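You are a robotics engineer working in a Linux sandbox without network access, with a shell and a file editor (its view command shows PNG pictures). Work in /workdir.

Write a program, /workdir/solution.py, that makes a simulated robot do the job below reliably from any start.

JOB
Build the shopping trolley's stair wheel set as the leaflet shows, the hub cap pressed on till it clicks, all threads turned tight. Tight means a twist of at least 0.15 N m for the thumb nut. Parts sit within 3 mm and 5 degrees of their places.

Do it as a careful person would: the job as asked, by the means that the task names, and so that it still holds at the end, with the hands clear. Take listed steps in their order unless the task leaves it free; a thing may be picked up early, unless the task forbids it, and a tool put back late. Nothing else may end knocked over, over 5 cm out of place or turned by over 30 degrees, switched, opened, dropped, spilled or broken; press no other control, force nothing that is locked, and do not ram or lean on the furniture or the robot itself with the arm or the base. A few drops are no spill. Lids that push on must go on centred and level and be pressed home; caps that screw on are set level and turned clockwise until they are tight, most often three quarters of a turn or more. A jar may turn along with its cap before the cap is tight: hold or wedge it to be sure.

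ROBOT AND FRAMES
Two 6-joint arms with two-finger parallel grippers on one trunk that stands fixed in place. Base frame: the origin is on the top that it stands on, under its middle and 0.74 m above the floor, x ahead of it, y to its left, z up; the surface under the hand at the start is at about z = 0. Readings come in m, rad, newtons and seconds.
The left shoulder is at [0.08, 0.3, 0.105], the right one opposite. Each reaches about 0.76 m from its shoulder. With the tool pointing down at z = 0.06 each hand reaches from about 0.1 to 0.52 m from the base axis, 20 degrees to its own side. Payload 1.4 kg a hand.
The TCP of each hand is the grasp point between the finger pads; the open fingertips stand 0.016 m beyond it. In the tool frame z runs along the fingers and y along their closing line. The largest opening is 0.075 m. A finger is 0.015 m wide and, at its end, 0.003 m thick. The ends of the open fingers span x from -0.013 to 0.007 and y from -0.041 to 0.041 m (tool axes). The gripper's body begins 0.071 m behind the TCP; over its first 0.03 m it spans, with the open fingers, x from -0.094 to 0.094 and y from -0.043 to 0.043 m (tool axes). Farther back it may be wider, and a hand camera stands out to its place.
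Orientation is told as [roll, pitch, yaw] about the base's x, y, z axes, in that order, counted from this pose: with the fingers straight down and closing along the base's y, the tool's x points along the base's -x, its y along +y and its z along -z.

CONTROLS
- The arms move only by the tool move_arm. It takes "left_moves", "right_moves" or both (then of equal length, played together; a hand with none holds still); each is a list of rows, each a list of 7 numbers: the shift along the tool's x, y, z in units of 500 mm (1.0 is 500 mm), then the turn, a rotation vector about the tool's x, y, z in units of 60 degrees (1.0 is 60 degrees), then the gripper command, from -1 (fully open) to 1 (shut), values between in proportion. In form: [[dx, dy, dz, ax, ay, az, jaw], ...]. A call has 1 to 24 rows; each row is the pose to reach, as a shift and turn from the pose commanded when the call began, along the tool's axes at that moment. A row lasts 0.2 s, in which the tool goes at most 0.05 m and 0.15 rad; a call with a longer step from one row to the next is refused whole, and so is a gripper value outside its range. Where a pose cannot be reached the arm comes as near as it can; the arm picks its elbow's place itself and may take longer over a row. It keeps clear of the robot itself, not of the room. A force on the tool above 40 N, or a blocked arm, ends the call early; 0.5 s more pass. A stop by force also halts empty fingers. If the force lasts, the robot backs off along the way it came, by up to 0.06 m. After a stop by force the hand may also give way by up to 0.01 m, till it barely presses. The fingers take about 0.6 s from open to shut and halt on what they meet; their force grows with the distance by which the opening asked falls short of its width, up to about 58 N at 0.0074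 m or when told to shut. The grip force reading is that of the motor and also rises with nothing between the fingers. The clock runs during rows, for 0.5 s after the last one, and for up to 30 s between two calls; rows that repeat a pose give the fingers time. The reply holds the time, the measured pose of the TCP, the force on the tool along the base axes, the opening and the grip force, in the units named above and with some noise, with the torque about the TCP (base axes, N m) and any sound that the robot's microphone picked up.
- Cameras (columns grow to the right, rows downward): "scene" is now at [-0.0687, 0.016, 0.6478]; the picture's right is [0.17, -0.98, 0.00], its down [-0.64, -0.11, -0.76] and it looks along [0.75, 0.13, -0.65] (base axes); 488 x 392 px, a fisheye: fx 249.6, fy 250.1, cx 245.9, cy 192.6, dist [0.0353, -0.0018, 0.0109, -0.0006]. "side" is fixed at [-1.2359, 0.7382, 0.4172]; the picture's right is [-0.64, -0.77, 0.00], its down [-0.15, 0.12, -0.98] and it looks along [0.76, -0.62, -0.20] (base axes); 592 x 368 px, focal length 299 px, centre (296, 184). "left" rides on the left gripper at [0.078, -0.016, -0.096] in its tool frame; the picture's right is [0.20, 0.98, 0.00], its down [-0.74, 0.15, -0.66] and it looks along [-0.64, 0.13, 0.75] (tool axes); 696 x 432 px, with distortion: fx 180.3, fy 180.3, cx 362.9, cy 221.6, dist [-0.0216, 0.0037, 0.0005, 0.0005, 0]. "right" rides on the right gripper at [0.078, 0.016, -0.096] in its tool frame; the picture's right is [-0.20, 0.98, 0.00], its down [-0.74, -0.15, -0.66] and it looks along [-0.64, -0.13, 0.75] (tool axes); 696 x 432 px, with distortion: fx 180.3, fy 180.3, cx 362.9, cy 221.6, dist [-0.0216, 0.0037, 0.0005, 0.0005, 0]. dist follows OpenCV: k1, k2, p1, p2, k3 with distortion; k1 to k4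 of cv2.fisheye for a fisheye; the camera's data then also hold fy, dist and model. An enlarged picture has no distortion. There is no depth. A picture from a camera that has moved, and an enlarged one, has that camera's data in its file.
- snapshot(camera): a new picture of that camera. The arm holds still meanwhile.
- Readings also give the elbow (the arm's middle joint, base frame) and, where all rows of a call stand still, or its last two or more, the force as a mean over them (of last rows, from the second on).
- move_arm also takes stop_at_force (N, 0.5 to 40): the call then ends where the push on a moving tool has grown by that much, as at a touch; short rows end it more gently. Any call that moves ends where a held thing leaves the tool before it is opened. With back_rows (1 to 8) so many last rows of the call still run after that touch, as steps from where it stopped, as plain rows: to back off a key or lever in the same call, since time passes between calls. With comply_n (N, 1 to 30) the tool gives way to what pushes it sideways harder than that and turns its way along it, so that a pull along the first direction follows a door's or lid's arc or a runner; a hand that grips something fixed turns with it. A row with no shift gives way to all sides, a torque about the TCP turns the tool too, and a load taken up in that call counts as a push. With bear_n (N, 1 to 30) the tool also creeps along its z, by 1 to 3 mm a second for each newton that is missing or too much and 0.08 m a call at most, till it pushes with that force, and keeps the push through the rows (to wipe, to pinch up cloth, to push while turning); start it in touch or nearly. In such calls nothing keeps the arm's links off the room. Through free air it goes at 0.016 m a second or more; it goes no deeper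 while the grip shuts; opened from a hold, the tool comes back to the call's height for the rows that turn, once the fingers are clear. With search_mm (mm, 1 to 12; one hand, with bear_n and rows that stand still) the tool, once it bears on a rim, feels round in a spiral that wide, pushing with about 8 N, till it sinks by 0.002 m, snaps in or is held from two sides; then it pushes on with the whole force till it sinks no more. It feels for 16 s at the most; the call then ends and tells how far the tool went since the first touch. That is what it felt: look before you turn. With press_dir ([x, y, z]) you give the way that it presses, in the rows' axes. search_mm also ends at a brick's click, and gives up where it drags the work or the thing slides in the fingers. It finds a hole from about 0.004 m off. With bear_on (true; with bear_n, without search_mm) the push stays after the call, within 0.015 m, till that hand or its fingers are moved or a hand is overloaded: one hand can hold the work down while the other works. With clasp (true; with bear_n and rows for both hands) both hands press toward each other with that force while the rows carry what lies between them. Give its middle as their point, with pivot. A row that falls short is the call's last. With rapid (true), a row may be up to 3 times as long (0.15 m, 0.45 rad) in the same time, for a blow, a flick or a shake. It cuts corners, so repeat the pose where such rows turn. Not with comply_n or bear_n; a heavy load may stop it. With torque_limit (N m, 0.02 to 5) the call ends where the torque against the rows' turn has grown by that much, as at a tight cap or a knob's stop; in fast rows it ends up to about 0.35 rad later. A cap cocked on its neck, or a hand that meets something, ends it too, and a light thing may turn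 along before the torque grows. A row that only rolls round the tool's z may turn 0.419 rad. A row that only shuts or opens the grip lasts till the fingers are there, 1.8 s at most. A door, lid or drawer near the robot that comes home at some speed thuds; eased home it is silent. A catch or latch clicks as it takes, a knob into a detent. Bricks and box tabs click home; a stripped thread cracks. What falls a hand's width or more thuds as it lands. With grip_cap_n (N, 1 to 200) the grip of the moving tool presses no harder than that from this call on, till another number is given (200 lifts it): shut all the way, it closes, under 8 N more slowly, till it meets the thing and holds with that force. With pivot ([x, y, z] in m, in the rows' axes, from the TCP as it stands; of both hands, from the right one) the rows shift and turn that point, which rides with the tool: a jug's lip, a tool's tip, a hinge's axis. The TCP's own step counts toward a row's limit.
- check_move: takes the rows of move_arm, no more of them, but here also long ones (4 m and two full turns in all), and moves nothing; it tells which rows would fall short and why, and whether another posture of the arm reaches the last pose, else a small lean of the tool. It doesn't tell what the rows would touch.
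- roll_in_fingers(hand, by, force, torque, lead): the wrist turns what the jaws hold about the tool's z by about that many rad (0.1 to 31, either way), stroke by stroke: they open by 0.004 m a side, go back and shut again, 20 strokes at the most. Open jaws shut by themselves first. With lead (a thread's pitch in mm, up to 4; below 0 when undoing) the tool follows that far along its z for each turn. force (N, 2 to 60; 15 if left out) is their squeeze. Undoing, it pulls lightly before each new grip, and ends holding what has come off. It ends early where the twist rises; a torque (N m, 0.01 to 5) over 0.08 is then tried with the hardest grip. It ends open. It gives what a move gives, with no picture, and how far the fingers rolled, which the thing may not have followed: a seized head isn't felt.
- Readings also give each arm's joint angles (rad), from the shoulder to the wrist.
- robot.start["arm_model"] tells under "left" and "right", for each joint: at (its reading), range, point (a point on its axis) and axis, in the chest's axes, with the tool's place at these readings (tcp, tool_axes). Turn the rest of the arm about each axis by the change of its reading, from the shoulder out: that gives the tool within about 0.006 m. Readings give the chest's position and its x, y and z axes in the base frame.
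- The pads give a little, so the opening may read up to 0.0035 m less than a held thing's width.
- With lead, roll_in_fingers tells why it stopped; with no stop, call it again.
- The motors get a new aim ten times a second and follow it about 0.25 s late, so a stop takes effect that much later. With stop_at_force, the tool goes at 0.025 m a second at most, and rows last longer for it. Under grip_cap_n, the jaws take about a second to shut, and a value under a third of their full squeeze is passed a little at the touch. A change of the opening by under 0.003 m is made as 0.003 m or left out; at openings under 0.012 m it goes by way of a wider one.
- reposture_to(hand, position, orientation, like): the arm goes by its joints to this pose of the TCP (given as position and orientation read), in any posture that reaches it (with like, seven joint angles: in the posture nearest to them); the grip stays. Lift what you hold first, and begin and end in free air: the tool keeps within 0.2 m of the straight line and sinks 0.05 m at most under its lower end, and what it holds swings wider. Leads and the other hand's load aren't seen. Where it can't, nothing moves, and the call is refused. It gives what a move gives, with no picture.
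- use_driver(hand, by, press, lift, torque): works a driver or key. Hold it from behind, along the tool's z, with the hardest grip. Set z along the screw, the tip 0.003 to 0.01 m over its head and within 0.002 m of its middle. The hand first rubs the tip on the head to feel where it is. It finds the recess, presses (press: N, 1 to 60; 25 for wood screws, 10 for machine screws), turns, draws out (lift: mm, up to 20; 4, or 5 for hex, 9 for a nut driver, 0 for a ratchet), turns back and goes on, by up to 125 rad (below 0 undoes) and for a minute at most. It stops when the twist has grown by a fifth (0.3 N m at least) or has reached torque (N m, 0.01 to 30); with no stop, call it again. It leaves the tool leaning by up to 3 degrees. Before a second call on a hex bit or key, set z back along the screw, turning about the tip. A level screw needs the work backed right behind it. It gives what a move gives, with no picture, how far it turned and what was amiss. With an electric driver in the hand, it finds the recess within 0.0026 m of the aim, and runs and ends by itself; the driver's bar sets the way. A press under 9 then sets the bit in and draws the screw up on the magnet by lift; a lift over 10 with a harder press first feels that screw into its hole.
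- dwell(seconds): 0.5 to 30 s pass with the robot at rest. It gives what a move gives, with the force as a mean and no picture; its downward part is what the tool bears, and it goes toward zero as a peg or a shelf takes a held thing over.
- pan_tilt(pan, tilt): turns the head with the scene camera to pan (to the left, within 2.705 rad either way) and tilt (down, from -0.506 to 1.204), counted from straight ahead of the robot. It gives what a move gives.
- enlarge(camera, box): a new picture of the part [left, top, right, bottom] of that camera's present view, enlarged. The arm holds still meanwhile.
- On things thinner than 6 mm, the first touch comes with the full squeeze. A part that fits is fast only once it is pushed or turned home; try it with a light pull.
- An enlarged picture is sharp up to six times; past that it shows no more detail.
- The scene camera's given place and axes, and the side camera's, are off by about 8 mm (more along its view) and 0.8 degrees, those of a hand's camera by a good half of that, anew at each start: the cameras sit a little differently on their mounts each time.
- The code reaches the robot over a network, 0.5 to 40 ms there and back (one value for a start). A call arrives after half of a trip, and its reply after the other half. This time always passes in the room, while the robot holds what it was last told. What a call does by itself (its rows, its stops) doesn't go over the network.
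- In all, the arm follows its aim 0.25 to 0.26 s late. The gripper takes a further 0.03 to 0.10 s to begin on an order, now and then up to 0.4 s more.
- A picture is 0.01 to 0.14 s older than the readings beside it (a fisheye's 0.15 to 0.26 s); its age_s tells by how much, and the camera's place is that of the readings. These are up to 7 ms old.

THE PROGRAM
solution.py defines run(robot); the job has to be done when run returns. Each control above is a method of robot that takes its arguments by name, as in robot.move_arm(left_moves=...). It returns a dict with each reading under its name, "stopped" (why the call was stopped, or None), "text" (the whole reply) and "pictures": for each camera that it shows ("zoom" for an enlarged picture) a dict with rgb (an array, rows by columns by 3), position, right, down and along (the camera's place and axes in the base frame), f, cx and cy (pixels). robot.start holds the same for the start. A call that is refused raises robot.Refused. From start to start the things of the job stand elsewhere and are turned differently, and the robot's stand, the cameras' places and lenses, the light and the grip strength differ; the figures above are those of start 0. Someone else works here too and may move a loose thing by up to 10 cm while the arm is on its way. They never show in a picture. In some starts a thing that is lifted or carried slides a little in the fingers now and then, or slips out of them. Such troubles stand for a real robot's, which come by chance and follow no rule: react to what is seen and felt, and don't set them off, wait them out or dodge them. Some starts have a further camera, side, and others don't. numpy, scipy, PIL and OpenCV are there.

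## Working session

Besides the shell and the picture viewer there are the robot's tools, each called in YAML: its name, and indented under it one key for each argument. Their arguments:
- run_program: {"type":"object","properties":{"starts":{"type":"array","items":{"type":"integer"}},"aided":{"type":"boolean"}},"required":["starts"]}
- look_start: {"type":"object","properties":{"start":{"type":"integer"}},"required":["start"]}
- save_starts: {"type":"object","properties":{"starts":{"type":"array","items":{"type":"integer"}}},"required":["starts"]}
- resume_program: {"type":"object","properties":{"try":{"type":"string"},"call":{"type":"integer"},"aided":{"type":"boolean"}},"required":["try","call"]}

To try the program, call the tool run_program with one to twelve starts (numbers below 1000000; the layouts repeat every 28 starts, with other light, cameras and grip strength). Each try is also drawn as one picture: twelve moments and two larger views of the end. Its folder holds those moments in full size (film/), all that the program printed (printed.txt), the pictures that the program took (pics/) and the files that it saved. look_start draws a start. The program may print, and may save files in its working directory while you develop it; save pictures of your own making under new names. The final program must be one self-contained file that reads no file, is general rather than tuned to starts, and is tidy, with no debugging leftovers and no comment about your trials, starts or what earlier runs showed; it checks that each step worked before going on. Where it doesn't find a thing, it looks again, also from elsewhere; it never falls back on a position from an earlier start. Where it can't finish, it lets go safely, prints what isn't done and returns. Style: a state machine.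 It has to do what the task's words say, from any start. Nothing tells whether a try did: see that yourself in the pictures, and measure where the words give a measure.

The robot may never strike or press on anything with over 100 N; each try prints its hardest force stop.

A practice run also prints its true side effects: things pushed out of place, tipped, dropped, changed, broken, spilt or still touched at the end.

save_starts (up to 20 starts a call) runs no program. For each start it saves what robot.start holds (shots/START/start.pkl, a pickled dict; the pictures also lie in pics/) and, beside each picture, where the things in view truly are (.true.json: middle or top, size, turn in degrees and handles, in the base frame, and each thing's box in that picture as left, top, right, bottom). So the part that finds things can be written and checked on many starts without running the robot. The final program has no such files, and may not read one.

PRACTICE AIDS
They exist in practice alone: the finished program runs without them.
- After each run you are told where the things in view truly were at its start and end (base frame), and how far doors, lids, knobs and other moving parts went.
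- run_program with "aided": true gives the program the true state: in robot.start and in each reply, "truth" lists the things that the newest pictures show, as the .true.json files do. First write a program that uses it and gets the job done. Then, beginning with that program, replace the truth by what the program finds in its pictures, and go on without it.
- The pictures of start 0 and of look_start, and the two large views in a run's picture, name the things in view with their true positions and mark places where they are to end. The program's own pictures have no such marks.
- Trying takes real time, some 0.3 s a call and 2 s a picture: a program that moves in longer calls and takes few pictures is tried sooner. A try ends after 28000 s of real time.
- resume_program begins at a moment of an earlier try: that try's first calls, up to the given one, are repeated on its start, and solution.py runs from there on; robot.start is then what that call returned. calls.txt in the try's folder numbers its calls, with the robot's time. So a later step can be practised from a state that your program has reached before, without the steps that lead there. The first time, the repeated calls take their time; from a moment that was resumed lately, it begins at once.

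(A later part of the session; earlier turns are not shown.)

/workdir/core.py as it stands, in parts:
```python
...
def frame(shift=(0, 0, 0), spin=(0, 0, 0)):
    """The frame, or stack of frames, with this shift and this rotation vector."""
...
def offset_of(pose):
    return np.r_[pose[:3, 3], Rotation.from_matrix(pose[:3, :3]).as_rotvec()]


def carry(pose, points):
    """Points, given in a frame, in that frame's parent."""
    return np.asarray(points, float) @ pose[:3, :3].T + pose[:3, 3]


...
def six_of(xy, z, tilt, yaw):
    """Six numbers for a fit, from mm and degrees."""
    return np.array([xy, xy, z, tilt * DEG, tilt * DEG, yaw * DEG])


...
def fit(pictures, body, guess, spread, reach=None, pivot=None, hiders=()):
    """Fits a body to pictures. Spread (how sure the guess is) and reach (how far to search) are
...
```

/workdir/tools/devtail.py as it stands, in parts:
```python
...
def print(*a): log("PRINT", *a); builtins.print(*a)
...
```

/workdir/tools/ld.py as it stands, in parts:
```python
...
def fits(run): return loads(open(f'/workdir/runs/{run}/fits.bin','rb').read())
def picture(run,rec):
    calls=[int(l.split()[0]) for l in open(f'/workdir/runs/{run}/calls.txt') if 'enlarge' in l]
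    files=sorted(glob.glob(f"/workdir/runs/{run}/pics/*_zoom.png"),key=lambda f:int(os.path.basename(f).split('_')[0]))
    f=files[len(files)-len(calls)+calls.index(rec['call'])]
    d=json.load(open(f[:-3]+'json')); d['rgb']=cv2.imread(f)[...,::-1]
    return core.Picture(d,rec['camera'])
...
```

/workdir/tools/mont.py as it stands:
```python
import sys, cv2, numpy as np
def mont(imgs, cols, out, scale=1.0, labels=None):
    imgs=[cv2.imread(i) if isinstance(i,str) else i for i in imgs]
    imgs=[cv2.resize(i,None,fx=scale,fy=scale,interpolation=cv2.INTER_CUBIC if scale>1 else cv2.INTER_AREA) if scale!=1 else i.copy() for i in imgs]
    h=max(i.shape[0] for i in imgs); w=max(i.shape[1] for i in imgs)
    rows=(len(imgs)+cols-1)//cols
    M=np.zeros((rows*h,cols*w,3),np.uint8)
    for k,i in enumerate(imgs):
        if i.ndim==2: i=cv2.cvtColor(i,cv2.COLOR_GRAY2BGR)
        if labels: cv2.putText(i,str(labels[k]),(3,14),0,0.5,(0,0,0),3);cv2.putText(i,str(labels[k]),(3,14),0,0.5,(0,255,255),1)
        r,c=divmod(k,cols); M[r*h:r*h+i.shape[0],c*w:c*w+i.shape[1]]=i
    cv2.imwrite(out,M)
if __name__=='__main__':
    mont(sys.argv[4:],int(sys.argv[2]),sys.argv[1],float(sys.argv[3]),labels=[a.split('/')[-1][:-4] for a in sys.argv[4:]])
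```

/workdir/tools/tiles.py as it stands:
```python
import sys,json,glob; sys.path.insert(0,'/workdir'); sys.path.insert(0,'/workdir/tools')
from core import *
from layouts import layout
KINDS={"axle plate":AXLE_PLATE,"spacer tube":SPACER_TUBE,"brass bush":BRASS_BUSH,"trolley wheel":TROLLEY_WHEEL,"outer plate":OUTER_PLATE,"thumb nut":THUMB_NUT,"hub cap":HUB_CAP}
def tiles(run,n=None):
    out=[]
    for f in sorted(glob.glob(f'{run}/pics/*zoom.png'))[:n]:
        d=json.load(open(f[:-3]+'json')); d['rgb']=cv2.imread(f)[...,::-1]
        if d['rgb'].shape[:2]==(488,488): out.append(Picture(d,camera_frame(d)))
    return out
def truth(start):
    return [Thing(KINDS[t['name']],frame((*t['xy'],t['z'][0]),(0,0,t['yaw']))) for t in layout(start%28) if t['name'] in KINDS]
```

```bash
cd /workdir && cat tools/devtail.py tools/build.py tools/ld.py tools/lg.sh tools/sub.py; cat /tmp/c3.py; ls runs | tail -12
```

```text
# ======================= DEV TAIL =======================
import pickle, io, base64, zlib, time, builtins, traceback, sys
np.set_printoptions(precision=2, suppress=True, linewidth=220)
_LOG = open("dev.txt", "w")
class _D: n = 0; t = 0.0; truth = {}; ck = {}; pics = 0; job = None; save = True; last = None
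def log(*a): builtins.print(f"[{_D.n} {_D.t:.0f}s]", *a, file=_LOG, flush=True)
def print(*a): log("PRINT", *a); builtins.print(*a)
def six(p): return offset_of(p) * [1, 1, 1, 1 / DEG, 1 / DEG, 1 / DEG]
class _Spent(BaseException): pass
DEV_BUDGET = 1600; DEV_MINUTES = 60; _T0 = time.time(); _D.used = 0
class _Proxy:
    def __init__(s, robot): s.r = robot; s.start = robot.start; s.Refused = robot.Refused
    def __getattr__(s, name):
        def call(**k):
            _D.used += 1
            if _D.used > DEV_BUDGET or time.time() - _T0 > 60 * DEV_MINUTES: raise _Spent("dev budget spent")
            _D.n += 1
            try: r = getattr(s.r, name)(**k)
            except s.Refused as e: log("REFUSED", name, e); raise
            _D.t = r.get("t", _D.t); _D.last = r
            if r.get("pictures") and "truth" in r: _D.truth = r["truth"]
            if name == "check_move":
                if "every row" not in r["text"]: log("  check:", r["text"][:200].replace("\n", " | "))
            elif "left_position" in r:
                h = k.get("hand") or ("right" if "right_moves" in k else "left")
                o = {a: b for a, b in k.items() if not a.endswith("_moves")}
                rows = k.get(h + "_moves")
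                extra = [l for l in r["text"].split("\n") if l and "joints allow" not in l and not l.startswith(("t:", "left_", "right_", "chest", "head", "truth"))]
                log("   ", name, len(rows) if rows else "", o or "", np.array(r[h + "_position"]) * 1000, "F", r[h + "_wrist_force"], "M", r[h + "_ft_torque"], "w", round(r[h + "_gripper_width"] * 1000, 1), r[h + "_grip_force"], r["stopped"] or "", " | ".join(extra)[:400])
            return r
        return call
def _overlay(p, body, pose, hiders):
    im = np.ascontiguousarray(np.clip(p.rgb[..., ::-1], 0, 255).astype(np.uint8))
    P, Tn = visible_edges(placed(body, pose), p.eye, hiders); ok = p.shows(p.project(P)); P, Tn = P[ok], Tn[ok]
    if len(P):
        uv = p.project(P); sc = p.scale(P.mean(0)); g, w = p.nearest_edges(uv, p.normals(P, Tn), max(2, 0.4 * sc))
        for a, gg, ww in zip(uv, g, w): cv2.circle(im, tuple(np.round(a * 16).astype(int)), 18, (0, 255, 0) if ww > 0.3 and abs(gg) < max(1, 0.2 * sc) else (255, 0, 255), -1, cv2.LINE_AA, 4)
    return im
_fit = fit
_FITS = []
def fit(pictures, body, guess, spread, reach=None, pivot=None, hiders=()):
    r = _fit(pictures, body, guess, spread, reach, pivot, hiders)
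    pv = guess if pivot is None else pivot
    who = sys._getframe(1).f_code.co_name + "<" + sys._getframe(2).f_code.co_name
    if _D.save and hasattr(pictures[0], "read"):
        _D.pics += 1
        log("  fit", _D.pics, who, "match %.2f n %d" % (r.match, r.count), "step", six(inv(pv) @ r.pose @ inv(guess) @ pv), "sd", np.sqrt(np.diag(r.doubt)) * [1, 1, 1, 57, 57, 57])
        cv2.imwrite(f"fit{_D.pics:03d}_c{_D.n}.jpg", _overlay(pictures[0], body, r.pose, hiders), [cv2.IMWRITE_JPEG_QUALITY, 80])
        _FITS.append(dict(k=_D.pics, call=_D.n, who=who, camera=pictures[0].camera, body=body, guess=guess, spread=spread, reach=reach, pivot=pivot, hiders=hiders, pose=r.pose, tool=getattr(pictures[0], "tool", None)))
    return r
class _Pk(pickle.Pickler):
    def persistent_id(s, o):
        if isinstance(o, _Proxy): return "@robot"
        return s.names.get(id(o))
def _dumps(o):
    b = io.BytesIO(); p = _Pk(b); G = globals()
    p.names = {id(v): k for k, v in G.items() if not k.startswith("_") and (isinstance(v, (Kind, Lathe)) or isinstance(v, type) and v.__module__ == Kind.__module__)}
    p.dump(o); return zlib.compress(b.getvalue())
def _loads(b, robot):
    u = pickle.Unpickler(io.BytesIO(zlib.decompress(b)))
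    class U(pickle.Unpickler):
        def persistent_load(s, k): return robot if k == "@robot" else globals()[k]
    return U(io.BytesIO(zlib.decompress(b))).load()
_step = Job.step
def _dev_step(self, state):
    keep = self.rig.readings
    self.rig.readings = {k: v for k, v in keep.items() if k not in ("pictures", "truth")}
    if state.__name__ not in ("verify", "align", "enter"): _D.ck[_D.n] = _dumps((self, state.__name__, _D.n))
    self.rig.readings = keep
    if state.__name__ == globals().get("STOP_AT"): raise _Spent("stop")
    log("STATE", state.__name__, self.part.kind.name if getattr(self, "part", None) else "")
    return _step(self, state)
Job.step = _dev_step
_NAMES = {"axle plate": AXLE_PLATE, "spacer tube": SPACER_TUBE, "brass bush": BRASS_BUSH, "trolley wheel": TROLLEY_WHEEL, "outer plate": OUTER_PLATE, "thumb nut": THUMB_NUT, "hub cap": HUB_CAP}
def truth_things(truth):
    out = []
    for t in truth:
        k = _NAMES.get(t["name"])
        if k:
            c = 1000 * np.array(t["centre"]); yaw = (t["yaw"] + 90) * DEG
            if not k.round: c[:2] -= 15 * np.array([np.cos(yaw), np.sin(yaw)])
            out.append(Thing(k, frame((c[0], c[1], 1000 * t["foot_top_z"][0]), (0, 0, yaw))))
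    return out
def truth_of(job, thing):
    pose = job.axle.pose @ thing.pose if job.axle and thing in job.axle.carried else thing.pose
    same = [t for t in truth_things(_D.truth) if t.kind is thing.kind]
    if not same: return "T?"
    t = min(same, key=lambda t: apart(t.pose, pose)); d = pose[:3, 3] - t.pose[:3, 3]
    return "T(%.0f,%.0f,%.1f|z%.0f y%.0f)" % (*d, t.pose[2, 3], heading(t.pose[:, 0]) / DEG)
def show_truth(*names):
    for t in _D.truth:
        if t["name"] in names: log("  TRUTH", t["name"], t["centre"], "yaw", t["yaw"], "tilt", t["tilt"], t["foot_top_z"])
def run(robot):
    P = _Proxy(robot); _D.truth = robot.start.get("truth", [])
    try:
        if RESUME:
            job, name, _D.n = _loads(base64.b64decode(RESUME), P); job.rig.readings = robot.start if "left_position" in robot.start else job.rig.readings
            _D.job = job; job.run(getattr(job, globals().get("RESUME_STATE", name)))
        else:
            _D.job = job = Job(P); job.run(job.survey)
    except (Exception, _Spent):
        log(traceback.format_exc()); builtins.print(traceback.format_exc()[-900:])
    finally:
        pickle.dump(_D.ck, open("ckpt.pkl", "wb")); open("fits.bin", "wb").write(_dumps(_FITS))
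        log("cpu", time.process_time(), "real", time.time() - _T0, "calls", _D.used)
"""build.py final | dev [extra.py ...] [--resume RUN CALL]"""
import sys,glob,base64,pickle,zlib,os
os.chdir('/workdir')
src=''.join(open(f).read() for f in sorted(glob.glob('src/*.py')))
open('core.py','w').write(''.join(l for l in src.splitlines(True) if not l.lstrip().startswith('log(')))
a=sys.argv[1:]
if a and a[0]=='final': open('solution.py','w').write(''.join(l for l in src.splitlines(True) if not l.lstrip().startswith('log(')).rstrip()+'\n')
elif a:
    out=src+open('tools/devtail.py').read(); state='None'
    if '--resume' in a:
        i=a.index('--resume'); ck=pickle.load(open(a[i+1]+'/ckpt.pkl','rb')); state=repr(base64.b64encode(ck[int(a[i+2])]).decode()); a=a[:i]
    out+=f'\nRESUME={state}\n'
    for f in a[1:]: out+='\n'+open(f).read()
    open('solution.py','w').write(out)
    compile(out,'solution.py','exec')
"""load(run) -> namespace of that run's program; job(run, call) -> Job at a checkpoint; fits(run)"""
import os,sys,pickle,glob,json,re,numpy as np,cv2
sys.path.insert(0,'/workdir/tools'); sys.path.insert(0,'/workdir')
import core
from tiles import truth
import io,zlib
class _U(pickle.Unpickler):
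    def persistent_load(s,k): return None if k=="@robot" else getattr(core,k)
    def find_class(s,m,n): return getattr(core,n) if hasattr(core,n) and not m.startswith(('numpy','scipy')) else super().find_class(m,n)
def loads(b): return _U(io.BytesIO(zlib.decompress(b))).load()
def ckpts(run): return pickle.load(open(f'/workdir/runs/{run}/ckpt.pkl','rb'))
def job(run,state=None,call=None,nth=0):
    ck=ckpts(run)
    if call is not None: return loads(ck[call])[0]
    for c in sorted(ck):
        j,name,_=loads(ck[c])
        if name==state:
            if nth==0: return j
            nth-=1
def fits(run): return loads(open(f'/workdir/runs/{run}/fits.bin','rb').read())
def picture(run,rec):
    calls=[int(l.split()[0]) for l in open(f'/workdir/runs/{run}/calls.txt') if 'enlarge' in l]
    files=sorted(glob.glob(f"/workdir/runs/{run}/pics/*_zoom.png"),key=lambda f:int(os.path.basename(f).split('_')[0]))
    f=files[len(files)-len(calls)+calls.index(rec['call'])]
    d=json.load(open(f[:-3]+'json')); d['rgb']=cv2.imread(f)[...,::-1]
    return core.Picture(d,rec['camera'])
np.set_printoptions(precision=1,suppress=True,linewidth=200)
#!/bin/bash
# lg.sh RUN FROMCALL TOCALL [grep-v pattern]
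awk -v a=$2 -v b=$3 '{n=substr($1,2)+0} /^\[/ && n>=a && n<=b' runs/$1/dev.txt | sed -E 's/ sd \[.*//; s/  +/ /g; s/\[ /[/g; s/ \]/]/g; s/move_arm/mv/' | grep -Ev "${4:-^$}" | cut -c1-${W:-170}
def sub(f,a,b,n=1):
    f='/workdir/'+f if not f.startswith('/') else f
    s=open(f).read(); assert s.count(a)>=1,('missing',f,a); assert n==0 or s.count(a)==n,('count',s.count(a),a); open(f,'w').write(s.replace(a,b))
def cut(f,a,b,new):
    "replace from a up to (not including) b"
    f='/workdir/'+f; s=open(f).read(); i=s.index(a); j=s.index(b,i+1); open(f,'w').write(s[:i]+new+s[j:])
import sys,time; sys.path.insert(0,'/workdir/tools')
from ld import *; from core import *
for s in (64,70,81,79,68,56,58,73):
    run=f'024_start{s}'; F=fits(run)
    recs=[r for r in F if r['who']=='add_sighting<hold'][:2]+[r for r in F if r['who']=='add_sighting<calibrate'][:1]
    for r in recs:
        p=picture(run,r); slack=45 if 'hold' in r['who'] else 55; t=time.time()
        pivot=r['guess'].copy(); pivot[:3,:3]=p.camera[:3,:3]; pivot[2,3]=max(pl[2,3]+sh.height for sh,pl in r['body'])/2
        a=fit([p],r['body'],r['guess'],six_of(slack,slack/2,4,5),six_of(slack,slack/4,0,5),pivot,r['hiders'])
        b=fit([p],r['body'],a.pose,six_of(5,5,3,3),hiders=r['hiders'])
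        print(s,r['who'][13:17],'%.2f %.2f'%(a.match,b.match),offset_of(inv(pivot)@b.pose@inv(r['guess'])@pivot)*[1,1,1,57,57,57],'%.1fs'%(time.time()-t))
023_start32
023_start36
023_start45
023_start48
024_start56
024_start58
024_start64
024_start68
024_start70
024_start73
024_start79
024_start81
```

```bash
cd /workdir && for s in 56 58 64 68 73 70 81 79; do echo "== $s"; cat runs/024_start$s/printed.txt | cut -c1-150 | head -14; done
```

```text
== 56
In 'bring': the left arm stopped short: stopped in row 5 (left hand): the held thing left the tool; the commanded pose is now the measured one.
In 'approach': the outer plate is no longer where it was.
In 'approach': the thumb nut is no longer where it was.
In 'arrange': there is no room to take the axle plate.
In 'arrange': there is no room to take the axle plate.
In 'arrange': there is no room to take the axle plate.
In 'arrange': there is no room to take the axle plate.
In 'arrange': there is no room to take the axle plate.
In 'arrange': there is no room to take the axle plate.
In 'arrange': there is no room to take the axle plate.
Not done: a hub cap is not put on.
Not done: a thumb nut is not tight.
Not done: a thumb nut is not tight.
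Not done: a thumb nut is not tight.
== 58
In 'calibrate': the left arm stopped short: reach.
In 'approach': the spacer tube is no longer where it was.
In 'grasp': the spacer tube does not lie in the fingers as it should.
Traceback (most recent call last):
  File "solution.py", line 1811, in run
    _D.job = job = Job(P); job.run(job.survey)
                           ~~~~~~~^^^^^^^^^^^^
  File "solution.py", line 1227, in run
    state = self.step(state)
  File "solution.py", line 1783, in _dev_step
    return _step(self, state)
  File "solution.py", line 1241, in step
    return state()
  File "solution.py", line 1391, in bring
== 64
In 'hold': the helper does not see the set.
In 'hold': the helper does not see the set.
In 'hold': the helper does not see the set.
In 'hold': the helper does not see the set.
In 'hold': the helper does not see the set.
In 'hold': the helper does not see the set.
In 'hold': the helper does not see the set.
Not done: a hub cap is not put on.
Not done: a thumb nut is not tight.
Not done: a thumb nut is not tight.
Not done: a thumb nut is not tight.
== 68
In 'approach': the wheel is no longer where it was.
In 'wind': the left arm stopped short: stopped in row 13 (left hand): the held thing left the tool; the commanded pose is now the measured one.
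In 'recover': the right arm stopped short: reach.
In 'recover': the place is out of reach.
In 'recover': the place is out of reach.
In 'recover': the place is out of reach.
In 'recover': the place is out of reach.
In 'recover': the place is out of reach.
In 'finish': the place is out of reach.
Not done: a hub cap is not put on.
Not done: a thumb nut is not tight.
Not done: a thumb nut is not tight.
Not done: a thumb nut is not tight.
== 73
In 'calibrate': the right arm stopped short: reach.
In 'survey': the right arm stopped short: reach.
In 'survey': the right arm stopped short: reach.
In 'survey': the place is out of reach.
In 'survey': the place is out of reach.
In 'survey': the place is out of reach.
In 'survey': the place is out of reach.
In 'finish': the place is out of reach.
Not done: a spacer tube is not put on.
Not done: a brass bush is not put on.
Not done: a brass bush is not put on.
Not done: a brass bush is not put on.
Not done: a wheel is not put on.
Not done: a wheel is not put on.
== 70
In 'hold': the helper does not see the set.
In 'hold': the helper does not see the set.
In 'hold': the helper does not see the set.
In 'hold': the helper does not see the set.
In 'hold': the helper does not see the set.
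In 'hold': the helper does not see the set.
In 'hold': the helper does not see the set.
Not done: a hub cap is not put on.
Not done: a thumb nut is not tight.
Not done: a thumb nut is not tight.
Not done: a thumb nut is not tight.
== 81
In 'bring': the left arm stopped short: stopped in row 4 (left hand): the held thing left the tool; the commanded pose is now the measured one.
In 'hold': the helper does not see the set.
In 'hold': the helper does not see the set.
In 'hold': the helper does not see the set.
In 'hold': the helper does not see the set.
In 'hold': the helper does not see the set.
In 'hold': the helper does not see the set.
In 'hold': the helper does not see the set.
Not done: a hub cap is not put on.
Not done: a thumb nut is not tight.
Not done: a thumb nut is not tight.
Not done: a thumb nut is not tight.
== 79
In 'approach': the wheel is no longer where it was.
In 'hold': the helper does not see the set.
In 'hold': the helper does not see the set.
In 'hold': the helper does not see the set.
In 'hold': the helper does not see the set.
In 'hold': the helper does not see the set.
In 'hold': the helper does not see the set.
In 'hold': the helper does not see the set.
Not done: a hub cap is not put on.
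Not done: a thumb nut is not tight.
Not done: a thumb nut is not tight.
Not done: a thumb nut is not tight.
```

```bash
cd /workdir && grep -n "STATE" runs/024_start68/dev.txt | tail -32 | cut -c1-80; N=$(grep "STATE hold" runs/024_start68/dev.txt | head -1 | sed -E 's/^\[([0-9]+).*/\1/'); W=190 tools/lg.sh 024_start68 $N 2000 "fit |check" | head -110
```

```text
1259:[630 660s] STATE approach thumb nut
1269:[639 670s] STATE grasp thumb nut
1281:[646 678s] STATE bring thumb nut
1288:[660 682s] STATE align thumb nut
1315:[675 692s] STATE enter thumb nut
1335:[681 698s] STATE catch_thread thumb nut
1339:[683 704s] STATE release thumb nut
1343:[685 707s] STATE inspect thumb nut
1347:[686 707s] STATE choose thumb nut
1348:[686 707s] STATE arrange 
1352:[688 713s] STATE hold 
1377:[706 743s] STATE choose 
1378:[706 743s] STATE reach_nut thumb nut
1386:[721 750s] STATE wind thumb nut
1394:[726 757s] STATE wind thumb nut
1403:[732 768s] STATE wind thumb nut
1412:[738 779s] STATE wind thumb nut
1421:[744 791s] STATE wind thumb nut
1430:[750 802s] STATE wind thumb nut
1439:[756 812s] STATE wind thumb nut
1448:[762 823s] STATE wind thumb nut
1457:[768 834s] STATE wind thumb nut
1467:[775 846s] STATE wind thumb nut
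1476:[781 858s] STATE wind thumb nut
1482:[785 868s] STATE recover thumb nut
1492:[793 884s] STATE recover thumb nut
1498:[797 888s] STATE recover thumb nut
1504:[801 892s] STATE recover thumb nut
1510:[805 896s] STATE recover thumb nut
1516:[809 900s] STATE recover thumb nut
1522:[813 904s] STATE give_up thumb nut
1526:[816 906s] STATE finish thumb nut
[688 713s] arrange [0. 0.] -0.09996388874753748
[688 713s] STATE hold 
[689 715s] mv 6 [314.8 379.8 125.4] F [-5.3, -1.6, -2.2] M [-0.02, 0.01, -0.03] w 37.8 0.0 
[691 721s] mv 24 [292.7 202.6 162.3] F [-0.6, -3.5, -0.3] M [-0.05, -0.05, 0.0] w 74.9 0.1 
[692 722s] mv 2 [281.4 215.5 157.] F [-0.7, -0.9, -1.7] M [-0.01, -0.04, -0.02] w 74.9 0.1 
[693 723s] mv 2 [281.4 215.5 157.] F [-0.3, -1.6, -1.0] M [-0.03, -0.02, -0.02] w 74.9 0.2 
[694 723s] calibration 0.12352846818725233 [1.02 -0.07 1.36 -1.17 -0.62 0.41 -0.05 -1.01 -0.]
[695 725s] mv 3 [289. 216.4 142.] F [0.1, -0.4, 0.9] M [-0.02, 0.01, 0.03] w 74.9 0.1 
[696 725s] calibration 2.1963174592130383 [1.34 -0.08 1.35 -1.18 -0.3 0.29 0.12 -0.72 0.02]
[697 727s] mv 3 [292.7 215.6 121.2] F [-0.2, -0.4, 1.1] M [-0.02, -0.01, -0.02] w 74.9 0.0 
[698 727s] calibration 1.9854891222931614 [1.5 -0.04 1.35 -1.26 -0.12 0.17 0.26 -0.47 0.02]
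[699 728s] mv 2 [293.7 215.1 107.2] F [-0.2, 0.1, 0.9] M [0.0, 0.01, -0.03] w 74.9 0.1 
[700 728s] calibration 1.8595441822976746 [1.49 -0.04 1.37 -1.35 -0.17 0.05 0.32 -0.36 0.03]
[701 734s] mv 1 {'grip_cap_n': 20} [293.1 214.4 104.8] F [-1.1, -1.9, -0.1] M [0.0, -0.01, 0.0] w 0.3 0.1 
[702 736s] mv 3 [294.9 216. 102.8] F [0.2, -0.4, 0.7] M [-0.03, 0.02, 0.01] w 0.3 0.1 
[703 736s] mv 2 [293.4 214.1 96.5] F [1.4, 1.7, 0.7] M [-0.02, 0.02, 0.03] w 0.3 0.0 
[704 738s] mv 3 [294.7 214.9 93.6] F [0.1, 0.4, 0.5] M [-0.03, 0.02, 0.06] w 0.3 0.1 
[705 740s] mv 9 [294.1 214.6 91.8] F [-1.0, -0.2, 3.0] M [0.06, -0.02, -0.03] w 0.0 0.1 
[705 740s] HOLD 4 [-0. -0.39 0.36 -0.35 -0.16 -0.27] [0.02 0.04 -0.53]
[706 743s] mv 12 [294. 213.8 89.4] F [0.3, -0.7, 8.9] M [0.07, -0.07, -0.05] w 0.0 0.0 
[706 743s] HOLD 9 [-0.26 -2.74 1.25 0.28 -0.25 -0.93] [-0.04 -0.75 -2.93]
[706 743s] STATE choose 
[706 743s] STATE reach_nut thumb nut
[717 743s] stroke range [1.55 1.24 0.93 0.62 0.31 0. -0.31 -0.62 -0.93 -1.24 -1.55]
[718 747s] mv 17 [358.5 307.5 111.1] F [1.5, 0.7, 0.6] M [-0.03, 0.01, 0.0] w 40.6 0.1 
[719 747s] SITS thumb nut [0.08 -0.13 7.01 0.22 0.29 0.] T(-13,4,0.8|z62 y169)
[720 749s] mv 3 [361.3 310.2 103.4] F [-0.9, -1.4, -0.5] M [0.01, 0.02, 0.03] w 40.6 0.2 
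[721 750s] mv 2 [360.7 309.8 101.4] F [0.8, 0.5, 1.6] M [-0.02, 0.0, 0.05] w 40.6 0.1 
[721 750s] STATE wind thumb nut
[722 751s] mv 5 {'rapid': True} [361.2 310.4 87.3] F [1.4, -0.3, 1.2] M [0.0, -0.01, 0.0] w 40.6 0.1 
[723 753s] mv 1 {'grip_cap_n': 15} [360.6 310. 86.1] F [0.5, 0.2, -0.3] M [-0.04, 0.01, 0.01] w 25.0 15.6 
[724 756s] mv 14 {'rapid': True} [360.3 308.7 81.5] F [1.9, 0.8, 1.7] M [-0.05, 0.01, 0.06] w 25.0 15.2 
[725 757s] mv 1 [360. 308.1 81.9] F [1.6, 0.4, 1.5] M [0.05, 0.05, 0.05] w 40.0 0.0 
[726 757s] SITS thumb nut [0.04 -0.13 6.31 0.49 -0.01 0.] T(-14,5,0.3|z61 y-8)
[726 757s] STATE wind thumb nut
[727 761s] mv 14 {'rapid': True} [360.6 311.2 83.5] F [0.4, -0.7, 2.1] M [0.0, 0.07, -0.05] w 40.0 0.0 
[728 762s] mv 2 [360.6 311.5 85.1] F [1.9, 0.9, 0.1] M [-0.01, 0.04, -0.04] w 40.0 0.0 
[729 764s] mv 1 {'grip_cap_n': 15} [361. 312.4 85.] F [0.4, 0.4, -0.6] M [-0.02, -0.03, 0.02] w 25.0 14.9 
[730 768s] mv 14 {'rapid': True} [360.3 307.7 80.6] F [1.4, 0.2, 2.1] M [0.05, -0.03, 0.04] w 25.0 15.0 
[731 768s] mv 1 [360.3 307.9 80.6] F [1.1, -0.6, 0.9] M [0.02, 0.04, 0.04] w 40.0 0.1 
[732 768s] SITS thumb nut [0.01 -0.13 5.65 0.7 -0.23 -0.] T(-14,6,-0.5|z61 y175)
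[732 768s] STATE wind thumb nut
[733 772s] mv 14 {'rapid': True} [361.1 311.8 83.2] F [2.6, 0.2, 0.8] M [0.0, 0.0, 0.03] w 40.0 0.0 
[734 773s] mv 2 [361. 312.9 83.6] F [-2.6, 0.7, -1.0] M [0.04, -0.07, -0.02] w 40.0 0.0 
[735 775s] mv 1 {'grip_cap_n': 15} [361.3 313.3 84.2] F [1.4, 0.7, 1.0] M [0.02, 0.12, -0.02] w 25.3 10.3 
[736 778s] mv 14 {'rapid': True} [360.6 306.3 80.] F [1.4, 0.0, 1.5] M [-0.08, 0.04, 0.05] w 25.3 11.0 
[737 779s] mv 1 [360.5 306.8 79.7] F [0.7, -0.1, 0.9] M [-0.04, 0.0, 0.05] w 40.3 0.1 
[738 779s] SITS thumb nut [0.02 -0.14 5.09 0.81 -0.3 -0.] T(-14,6,-0.0|z60 y-3)
[738 779s] STATE wind thumb nut
[739 783s] mv 14 {'rapid': True} [360.4 313.2 81.6] F [1.2, 1.1, -0.3] M [0.01, 0.0, -0.08] w 40.3 0.0 
[740 784s] mv 2 [360.8 312.8 82.9] F [3.5, 1.0, 0.2] M [0.01, 0.06, -0.07] w 40.3 0.1 
[741 786s] mv 1 {'grip_cap_n': 15} [361.1 314.3 83.9] F [-0.6, 0.1, 0.5] M [-0.03, -0.01, 0.01] w 25.3 14.8 
[742 789s] mv 14 {'rapid': True} [360.2 306.4 79.9] F [1.4, 0.2, 1.9] M [-0.02, 0.15, 0.04] w 25.3 14.6 
[743 791s] mv 1 [360.2 306.3 79.9] F [1.9, 0.2, 1.1] M [-0.06, 0.03, 0.03] w 40.3 0.1 
[744 791s] SITS thumb nut [0.01 -0.14 4.44 0.89 -0.43 -0.] T(-14,6,-0.5|z60 y180)
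[744 791s] STATE wind thumb nut
[745 795s] mv 14 {'rapid': True} [360.8 313.6 81.3] F [1.5, 0.9, 0.6] M [0.02, 0.01, -0.02] w 40.3 0.0 
[746 796s] mv 2 [361.1 312.9 83.2] F [0.8, 0.0, 0.8] M [-0.02, 0.0, 0.0] w 40.3 0.1 
[747 797s] mv 1 {'grip_cap_n': 15} [360.9 313.2 83.2] F [1.1, 0.1, -0.8] M [0.0, 0.0, 0.0] w 25.3 15.0 
[748 801s] mv 14 {'rapid': True} [360.2 306.9 79.2] F [1.9, -0.4, 1.8] M [-0.01, -0.02, 0.03] w 25.3 14.6 
[749 802s] mv 1 [359.4 307.5 77.4] F [0.4, -0.3, 0.5] M [-0.03, 0.04, 0.04] w 40.3 0.0 
[750 802s] SITS thumb nut [0.04 -0.13 3.69 0.91 -0.34 -0.] T(-14,6,-0.2|z59 y3)
[750 802s] STATE wind thumb nut
[751 806s] mv 14 {'rapid': True} [361. 313.2 80.3] F [1.4, -0.1, 0.3] M [0.0, 0.03, 0.01] w 40.3 0.1 
[752 806s] mv 2 [360.4 312.8 81.8] F [2.7, 1.6, -0.1] M [-0.02, -0.02, -0.08] w 40.3 0.0 
[753 808s] mv 1 {'grip_cap_n': 15} [360.9 313. 82.2] F [-0.2, -0.1, 0.2] M [-0.02, 0.0, -0.01] w 25.3 14.8 
[754 812s] mv 14 {'rapid': True} [360.1 307. 78.1] F [1.7, 0.2, 1.6] M [-0.03, 0.11, 0.04] w 25.3 14.4 
[755 812s] mv 1 [360.2 307.3 77.9] F [0.0, 0.8, 0.5] M [-0.02, 0.03, 0.03] w 40.3 0.0 
[756 812s] SITS thumb nut [0.05 -0.12 3.01 0.99 -0.37 -0.] T(-15,6,-0.2|z58 y-174)
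[756 812s] STATE wind thumb nut
[757 816s] mv 14 {'rapid': True} [360.8 312.2 80.] F [2.1, -0.3, 1.2] M [0.02, 0.03, -0.03] w 40.3 0.1 
[758 817s] mv 2 [360.7 312.6 81.2] F [-0.3, -0.7, -1.0] M [0.02, -0.02, -0.01] w 40.3 0.0 
[759 819s] mv 1 {'grip_cap_n': 15} [360.8 312.5 81.5] F [0.3, -0.4, -0.1] M [-0.01, 0.0, -0.02] w 25.3 14.7 
[760 822s] mv 14 {'rapid': True} [359.9 307.9 77.2] F [1.0, 0.4, 1.4] M [0.04, -0.04, 0.05] w 25.3 14.4 
[761 823s] mv 1 [359.6 307.8 76.] F [0.7, 0.1, 0.6] M [-0.01, 0.07, 0.01] w 40.3 0.1 
[762 823s] SITS thumb nut [0.07 -0.11 2.39 0.99 -0.4 -0.] T(-15,6,-0.7|z58 y10)
[762 823s] STATE wind thumb nut
[763 827s] mv 14 {'rapid': True} [361.1 311.4 79.6] F [0.5, 0.1, 1.4] M [-0.04, -0.03, 0.0] w 40.3 0.1 
[764 828s] mv 2 [360.3 313.7 80.8] F [0.3, 0.8, -0.3] M [0.06, 0.01, 0.02] w 40.3 0.0 
[765 830s] mv 1 {'grip_cap_n': 15} [360.6 313.8 80.8] F [0.8, 0.3, -0.5] M [0.01, 0.03, 0.0] w 25.0 14.4 
[766 833s] mv 14 {'rapid': True} [360. 306.9 76.3] F [2.0, -0.3, 1.6] M [-0.04, 0.19, 0.02] w 25.0 13.6 
[767 834s] mv 1 [360. 307.4 76.5] F [0.7, 0.7, 0.4] M [-0.02, 0.01, -0.01] w 39.7 0.0 
[768 834s] SITS thumb nut [0.08 -0.09 1.81 0.96 -0.43 -0.] T(-14,6,-0.3|z57 y-164)
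[768 834s] STATE wind thumb nut
[769 838s] mv 14 {'rapid': True} [361.1 313. 79.2] F [1.3, 0.9, 0.2] M [-0.02, 0.04, -0.01] w 39.7 0.1 
[770 839s] mv 2 [359.4 313.3 79.9] F [1.4, 0.2, -0.1] M [0.0, 0.0, -0.03] w 39.7 0.0 
[771 840s] mv 2 [359.1 313.2 79.9] F [-0.2, -1.2, -0.6] M [-0.01, -0.01, -0.02] w 39.7 0.1 
[772 842s] mv 1 {'grip_cap_n': 15} [360.8 313.6 81.6] F [0.7, -0.5, -0.5] M [0.0, -0.04, 0.0] w 25.0 17.0 
[773 845s] mv 14 {'rapid': True} [359.9 307.3 77.1] F [1.6, -0.8, 2.7] M [-0.04, 0.14, 0.08] w 25.0 16.8 
[774 846s] mv 1 [359.8 308.2 75.3] F [-0.4, 0.2, 0.6] M [-0.01, 0.05, 0.01] w 39.7 0.0 
[775 846s] SITS thumb nut [0.09 -0.08 1.21 0.94 -0.43 -0.] T(-14,7,-0.8|z57 y18)
[775 846s] STATE wind thumb nut
[776 850s] mv 14 {'rapid': True} [360.9 313.9 77.8] F [2.3, -1.0, 0.9] M [-0.04, 0.03, -0.04] w 39.7 0.2 
[777 851s] mv 2 [360. 313.8 79.6] F [0.3, 0.4, 0.7] M [0.0, 0.04, -0.02] w 39.7 0.0 
[778 853s] mv 1 {'grip_cap_n': 15} [360.4 314.3 80.] F [0.7, 0.3, 0.8] M [0.02, 0.02, -0.03] w 25.0 14.7 
[779 857s] mv 14 {'rapid': True} [359.9 308.7 75.7] F [1.6, 0.1, 2.1] M [-0.04, 0.1, 0.16] w 25.3 14.2 
[780 858s] mv 1 [360.4 308.8 75.6] F [0.3, -0.2, 1.4] M [0.01, 0.02, 0.03] w 40.3 0.0 
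[781 858s] SITS thumb nut [0.12 -0.07 0.52 0.92 -0.36 -0.] T(-14,6,-0.7|z56 y-145)
[781 858s] STATE wind thumb nut
[782 861s] mv 14 {'rapid': True} [360.7 312.2 76.7] F [0.4, 0.4, 0.2] M [-0.01, -0.04, -0.01] w 40.3 0.0 
[783 862s] mv 2 [361.1 312.6 79.1] F [-0.2, 0.4, -0.3] M [-0.01, -0.01, -0.01] w 40.3 0.1 
[784 864s] mv 1 {'grip_cap_n': 15} [360.8 313.1 79.2] F [-0.3, 0.3, 0.2] M [0.0, 0.01, -0.03] w 25.3 14.7 
[785 868s] mv 14 {'rapid': True} [356.4 293.3 74.] F [-3.4, 0.3, -1.8] M [-0.03, -0.02, -0.01] w 0.0 6.6 stopped in row 13 (left hand): the held thing left the tool; the commanded pose is no
[785 868s] PRINT In 'wind': the left arm stopped short: stopped in row 13 (left hand): the held thing left the tool; the commanded pose is now the measured one.
[785 868s] STATE recover thumb nut
[786 869s] mv 2 [356.6 293.8 74.1] F [-0.9, -0.6, -0.2] M [-0.06, 0.05, 0.01] w 0.0 6.2 
[787 870s] mv 2 [356.8 294.8 74.1] F [-0.7, 0.0, -0.8] M [-0.05, 0.02, 0.04] w 0.0 6.9 
[788 870s] mv 1 [358.4 295.5 74.7] F [1.0, -0.3, 0.6] M [-0.05, 0.04, -0.02] w 14.1 0.2 
[789 873s] mv 8 [359.1 297.9 126.7] F [-0.2, -0.8, -1.5] M [-0.02, -0.02, -0.01] w 14.1 0.1 
[790 876s] mv 16 [305. 236. 174.1] F [0.4, 0.6, -1.5] M [-0.04, 0.02, 0.01] w 0.3 0.1 
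```

```bash
cd /workdir && python3 tools/build.py && python3 /tmp/c3.py 2>&1 | tail -24; for s in 81 79; do grep "add_sighting<hold" runs/024_start$s/dev.txt | head -2 | cut -c1-150; done
```

```text
64 hold 0.74 0.74 [ 27.9  -5.  -14.7  -1.7   3.1   2.8] 1.3s
64 hold 0.73 0.73 [ 27.7  -4.7 -15.4  -1.8   3.2   2.9] 1.1s
64 cali 0.99 0.99 [-3.   4.1 -0.8 -0.1 -2.  -0.4] 1.2s
70 hold 0.70 0.70 [21.  -6.2 -8.7 -0.8  2.5  2.6] 1.1s
70 hold 0.71 0.71 [21.5 -7.  -8.6 -0.6  2.6  2.3] 1.2s
70 cali 1.00 1.00 [ -8.7  -3.5 -13.3  -0.9  -1.1   0.1] 1.0s
81 hold 0.40 0.50 [ 41.4 -22.4 -18.4  -1.8   6.1   5.4] 1.3s
81 hold 0.36 0.41 [ 23.7 -25.1  -7.6  -2.4  -2.5  -0.7] 1.1s
81 cali 1.00 1.00 [ 3.3 13.8  9.3  0.2  0.8  0.9] 1.1s
79 hold 0.38 0.39 [ 31.2 -14.2 -12.1  -0.6   0.9  -2.2] 1.1s
79 hold 0.38 0.39 [ 13.9 -17.3  -9.4   0.1  -4.1  -2.3] 1.3s
79 cali 1.00 1.00 [ 8.3  4.  -2.7  1.1 -2.6 -0.5] 1.0s
68 hold 0.83 0.83 [ 8.4 11.5  7.6 -1.2 -0.   0.4] 1.2s
68 hold 0.80 0.80 [ 0.7  3.   2.3 -0.3  0.   0.1] 1.0s
68 cali 1.00 1.00 [-20.   19.2  10.9  -3.3  -2.6  -1.7] 1.2s
56 cali 1.00 1.00 [ 0.7 -3.2 -9.9  0.3 -0.7  5.8] 0.8s
58 cali 1.00 1.00 [19.  18.  10.5  0.5  0.8  5.4] 0.9s
73 cali 1.00 1.00 [ -0.7  -6.2 -13.2   1.   -0.7  -1.1] 0.8s
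[701 686s]   fit 276 add_sighting<hold match 0.38 n 259 step [20.05 45.51  2.04  0.57 -0.41  1.85] sd [0.31 0.33 0.31 0.21 0.17 0.11]
[712 706s]   fit 278 add_sighting<hold match 0.37 n 244 step [ 1.78 13.8   2.05 -1.18 -0.58 -2.71] sd [0.28 0.28 0.32 0.19 0.16 0.11]
[698 713s]   fit 259 add_sighting<hold match 0.39 n 266 step [15.74 -7.45  2.    1.03  2.53 -7.26] sd [0.18 0.36 0.28 0.18 0.14 0.09]
[711 736s]   fit 261 add_sighting<hold match 0.37 n 257 step [18.37 -9.04  1.68 -0.45  2.01 -5.47] sd [0.19 0.33 0.27 0.17 0.14 0.09]
```

```bash
cd /workdir && python3 tools/mont.py /tmp/m.jpg 2 1.0 runs/024_start81/fit276_*.jpg runs/024_start79/fit259_*.jpg $(ls runs/024_start68/fit*_c694.jpg runs/024_start68/fit*_c700.jpg)
```

```text
(no output)
```

View /tmp/m.jpg

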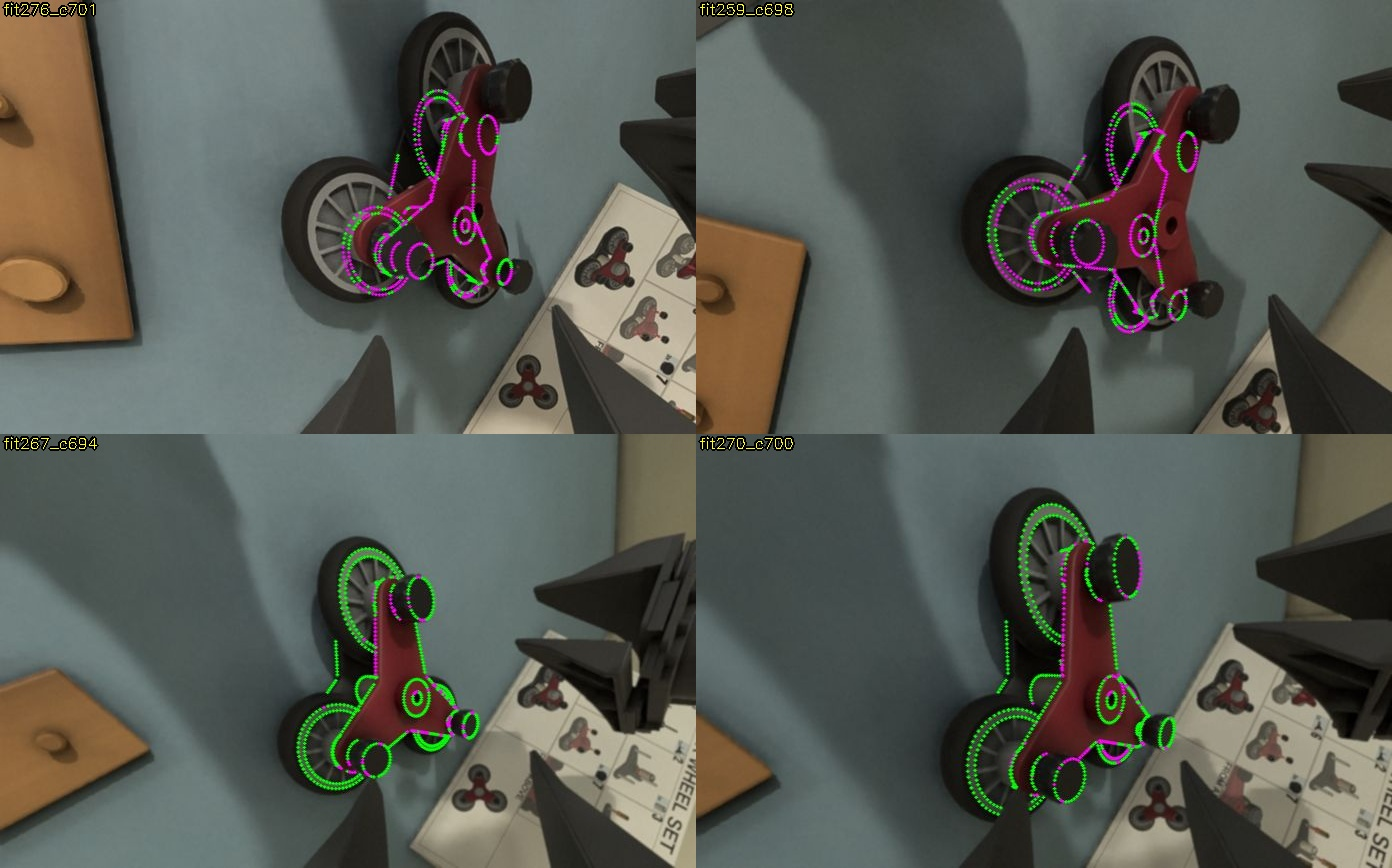

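```bash
cd /workdir && cat > /tmp/c4.py <<'E'
import sys,time; sys.path.insert(0,'/workdir/tools')
from ld import *; from core import *
for s in (64,70,81,79,68):
    run=f'024_start{s}'; F=fits(run)
    recs=[r for r in F if r['who']=='add_sighting<hold'][:3]
    for r in recs:
        p=picture(run,r); slack=45; t=time.time(); out=[]
        ray=r['guess'][:3,3]+(0,0,30)-p.eye; ray/=norm(ray)
        best=None
        for depth in (0,-0.6,0.6):
            pose=frame(depth*slack*ray)@r['guess']
            for k in range(2):
                pivot=p.camera.copy(); pivot[:3,3]=carry(pose,(0,0,30))
                a=fit([p],r['body'],pose,six_of(slack,slack/2,4,5),six_of(slack,slack/4,0,5),pivot,r['hiders'])
                b=fit([p],r['body'],a.pose,six_of(5,5,3,3),hiders=r['hiders']); pose=b.pose
                out.append('%.2f'%b.match)
                if best is None or b.match>best.match: best=b
        pivot=p.camera.copy(); pivot[:3,3]=carry(r['guess'],(0,0,30))
        print(s,out,offset_of(inv(pivot)@best.pose@inv(r['guess'])@pivot)*[1,1,1,57,57,57],'%.1fs'%(time.time()-t))
E
python3 /tmp/c4.py
```

```text
64 ['0.74', '0.74', '0.74', '0.74', '0.36', '0.37'] [ 28.3  -5.1 -14.3  -1.7   3.1   2.8] 6.6s
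64 ['0.73', '0.73', '0.73', '0.73', '0.33', '0.47'] [ 28.1  -4.9 -15.   -1.8   3.2   2.9] 6.7s
64 ['0.72', '0.73', '0.72', '0.72', '0.42', '0.41'] [ 27.9  -5.6 -14.6  -1.8   3.1   2.8] 6.7s
70 ['0.70', '0.70', '0.70', '0.70', '0.51', '0.70'] [21.4 -6.4 -8.3 -0.8  2.5  2.6] 6.7s
70 ['0.71', '0.71', '0.71', '0.71', '0.51', '0.71'] [21.9 -7.3 -8.2 -0.6  2.6  2.3] 6.7s
70 ['0.71', '0.71', '0.71', '0.71', '0.52', '0.71'] [22.  -7.2 -8.1 -0.6  2.6  2.3] 6.7s
81 ['0.40', '0.46', '0.73', '0.73', '0.40', '0.40'] [ 41.  -19.4 -32.2   1.1   4.    5.8] 7.0s
81 ['0.41', '0.42', '0.72', '0.72', '0.42', '0.42'] [ 41.2 -19.6 -32.    1.    3.9   5.8] 6.8s
81 ['0.41', '0.44', '0.71', '0.71', '0.34', '0.37'] [ 41.4 -19.5 -32.7   1.1   3.9   5.7] 6.9s
79 ['0.40', '0.82', '0.82', '0.82', '0.36', '0.41'] [ 30.8 -12.  -30.4   2.1   4.5   2.8] 7.0s
79 ['0.39', '0.80', '0.80', '0.80', '0.35', '0.40'] [ 30.8 -11.8 -30.2   2.1   4.7   2.8] 6.9s
79 ['0.37', '0.36', '0.80', '0.80', '0.37', '0.36'] [ 30.9 -12.  -30.    2.1   4.6   2.7] 6.5s
68 ['0.83', '0.83', '0.55', '0.83', '0.83', '0.83'] [ 8.4 11.6  7.7 -1.2 -0.   0.4] 6.7s
68 ['0.80', '0.80', '0.50', '0.80', '0.80', '0.80'] [ 0.7  3.   2.3 -0.3  0.   0.1] 6.5s
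68 ['0.79', '0.79', '0.53', '0.79', '0.52', '0.79'] [ 0.1  1.4  0.6 -0.3 -0.1 -0.1] 6.5s
```

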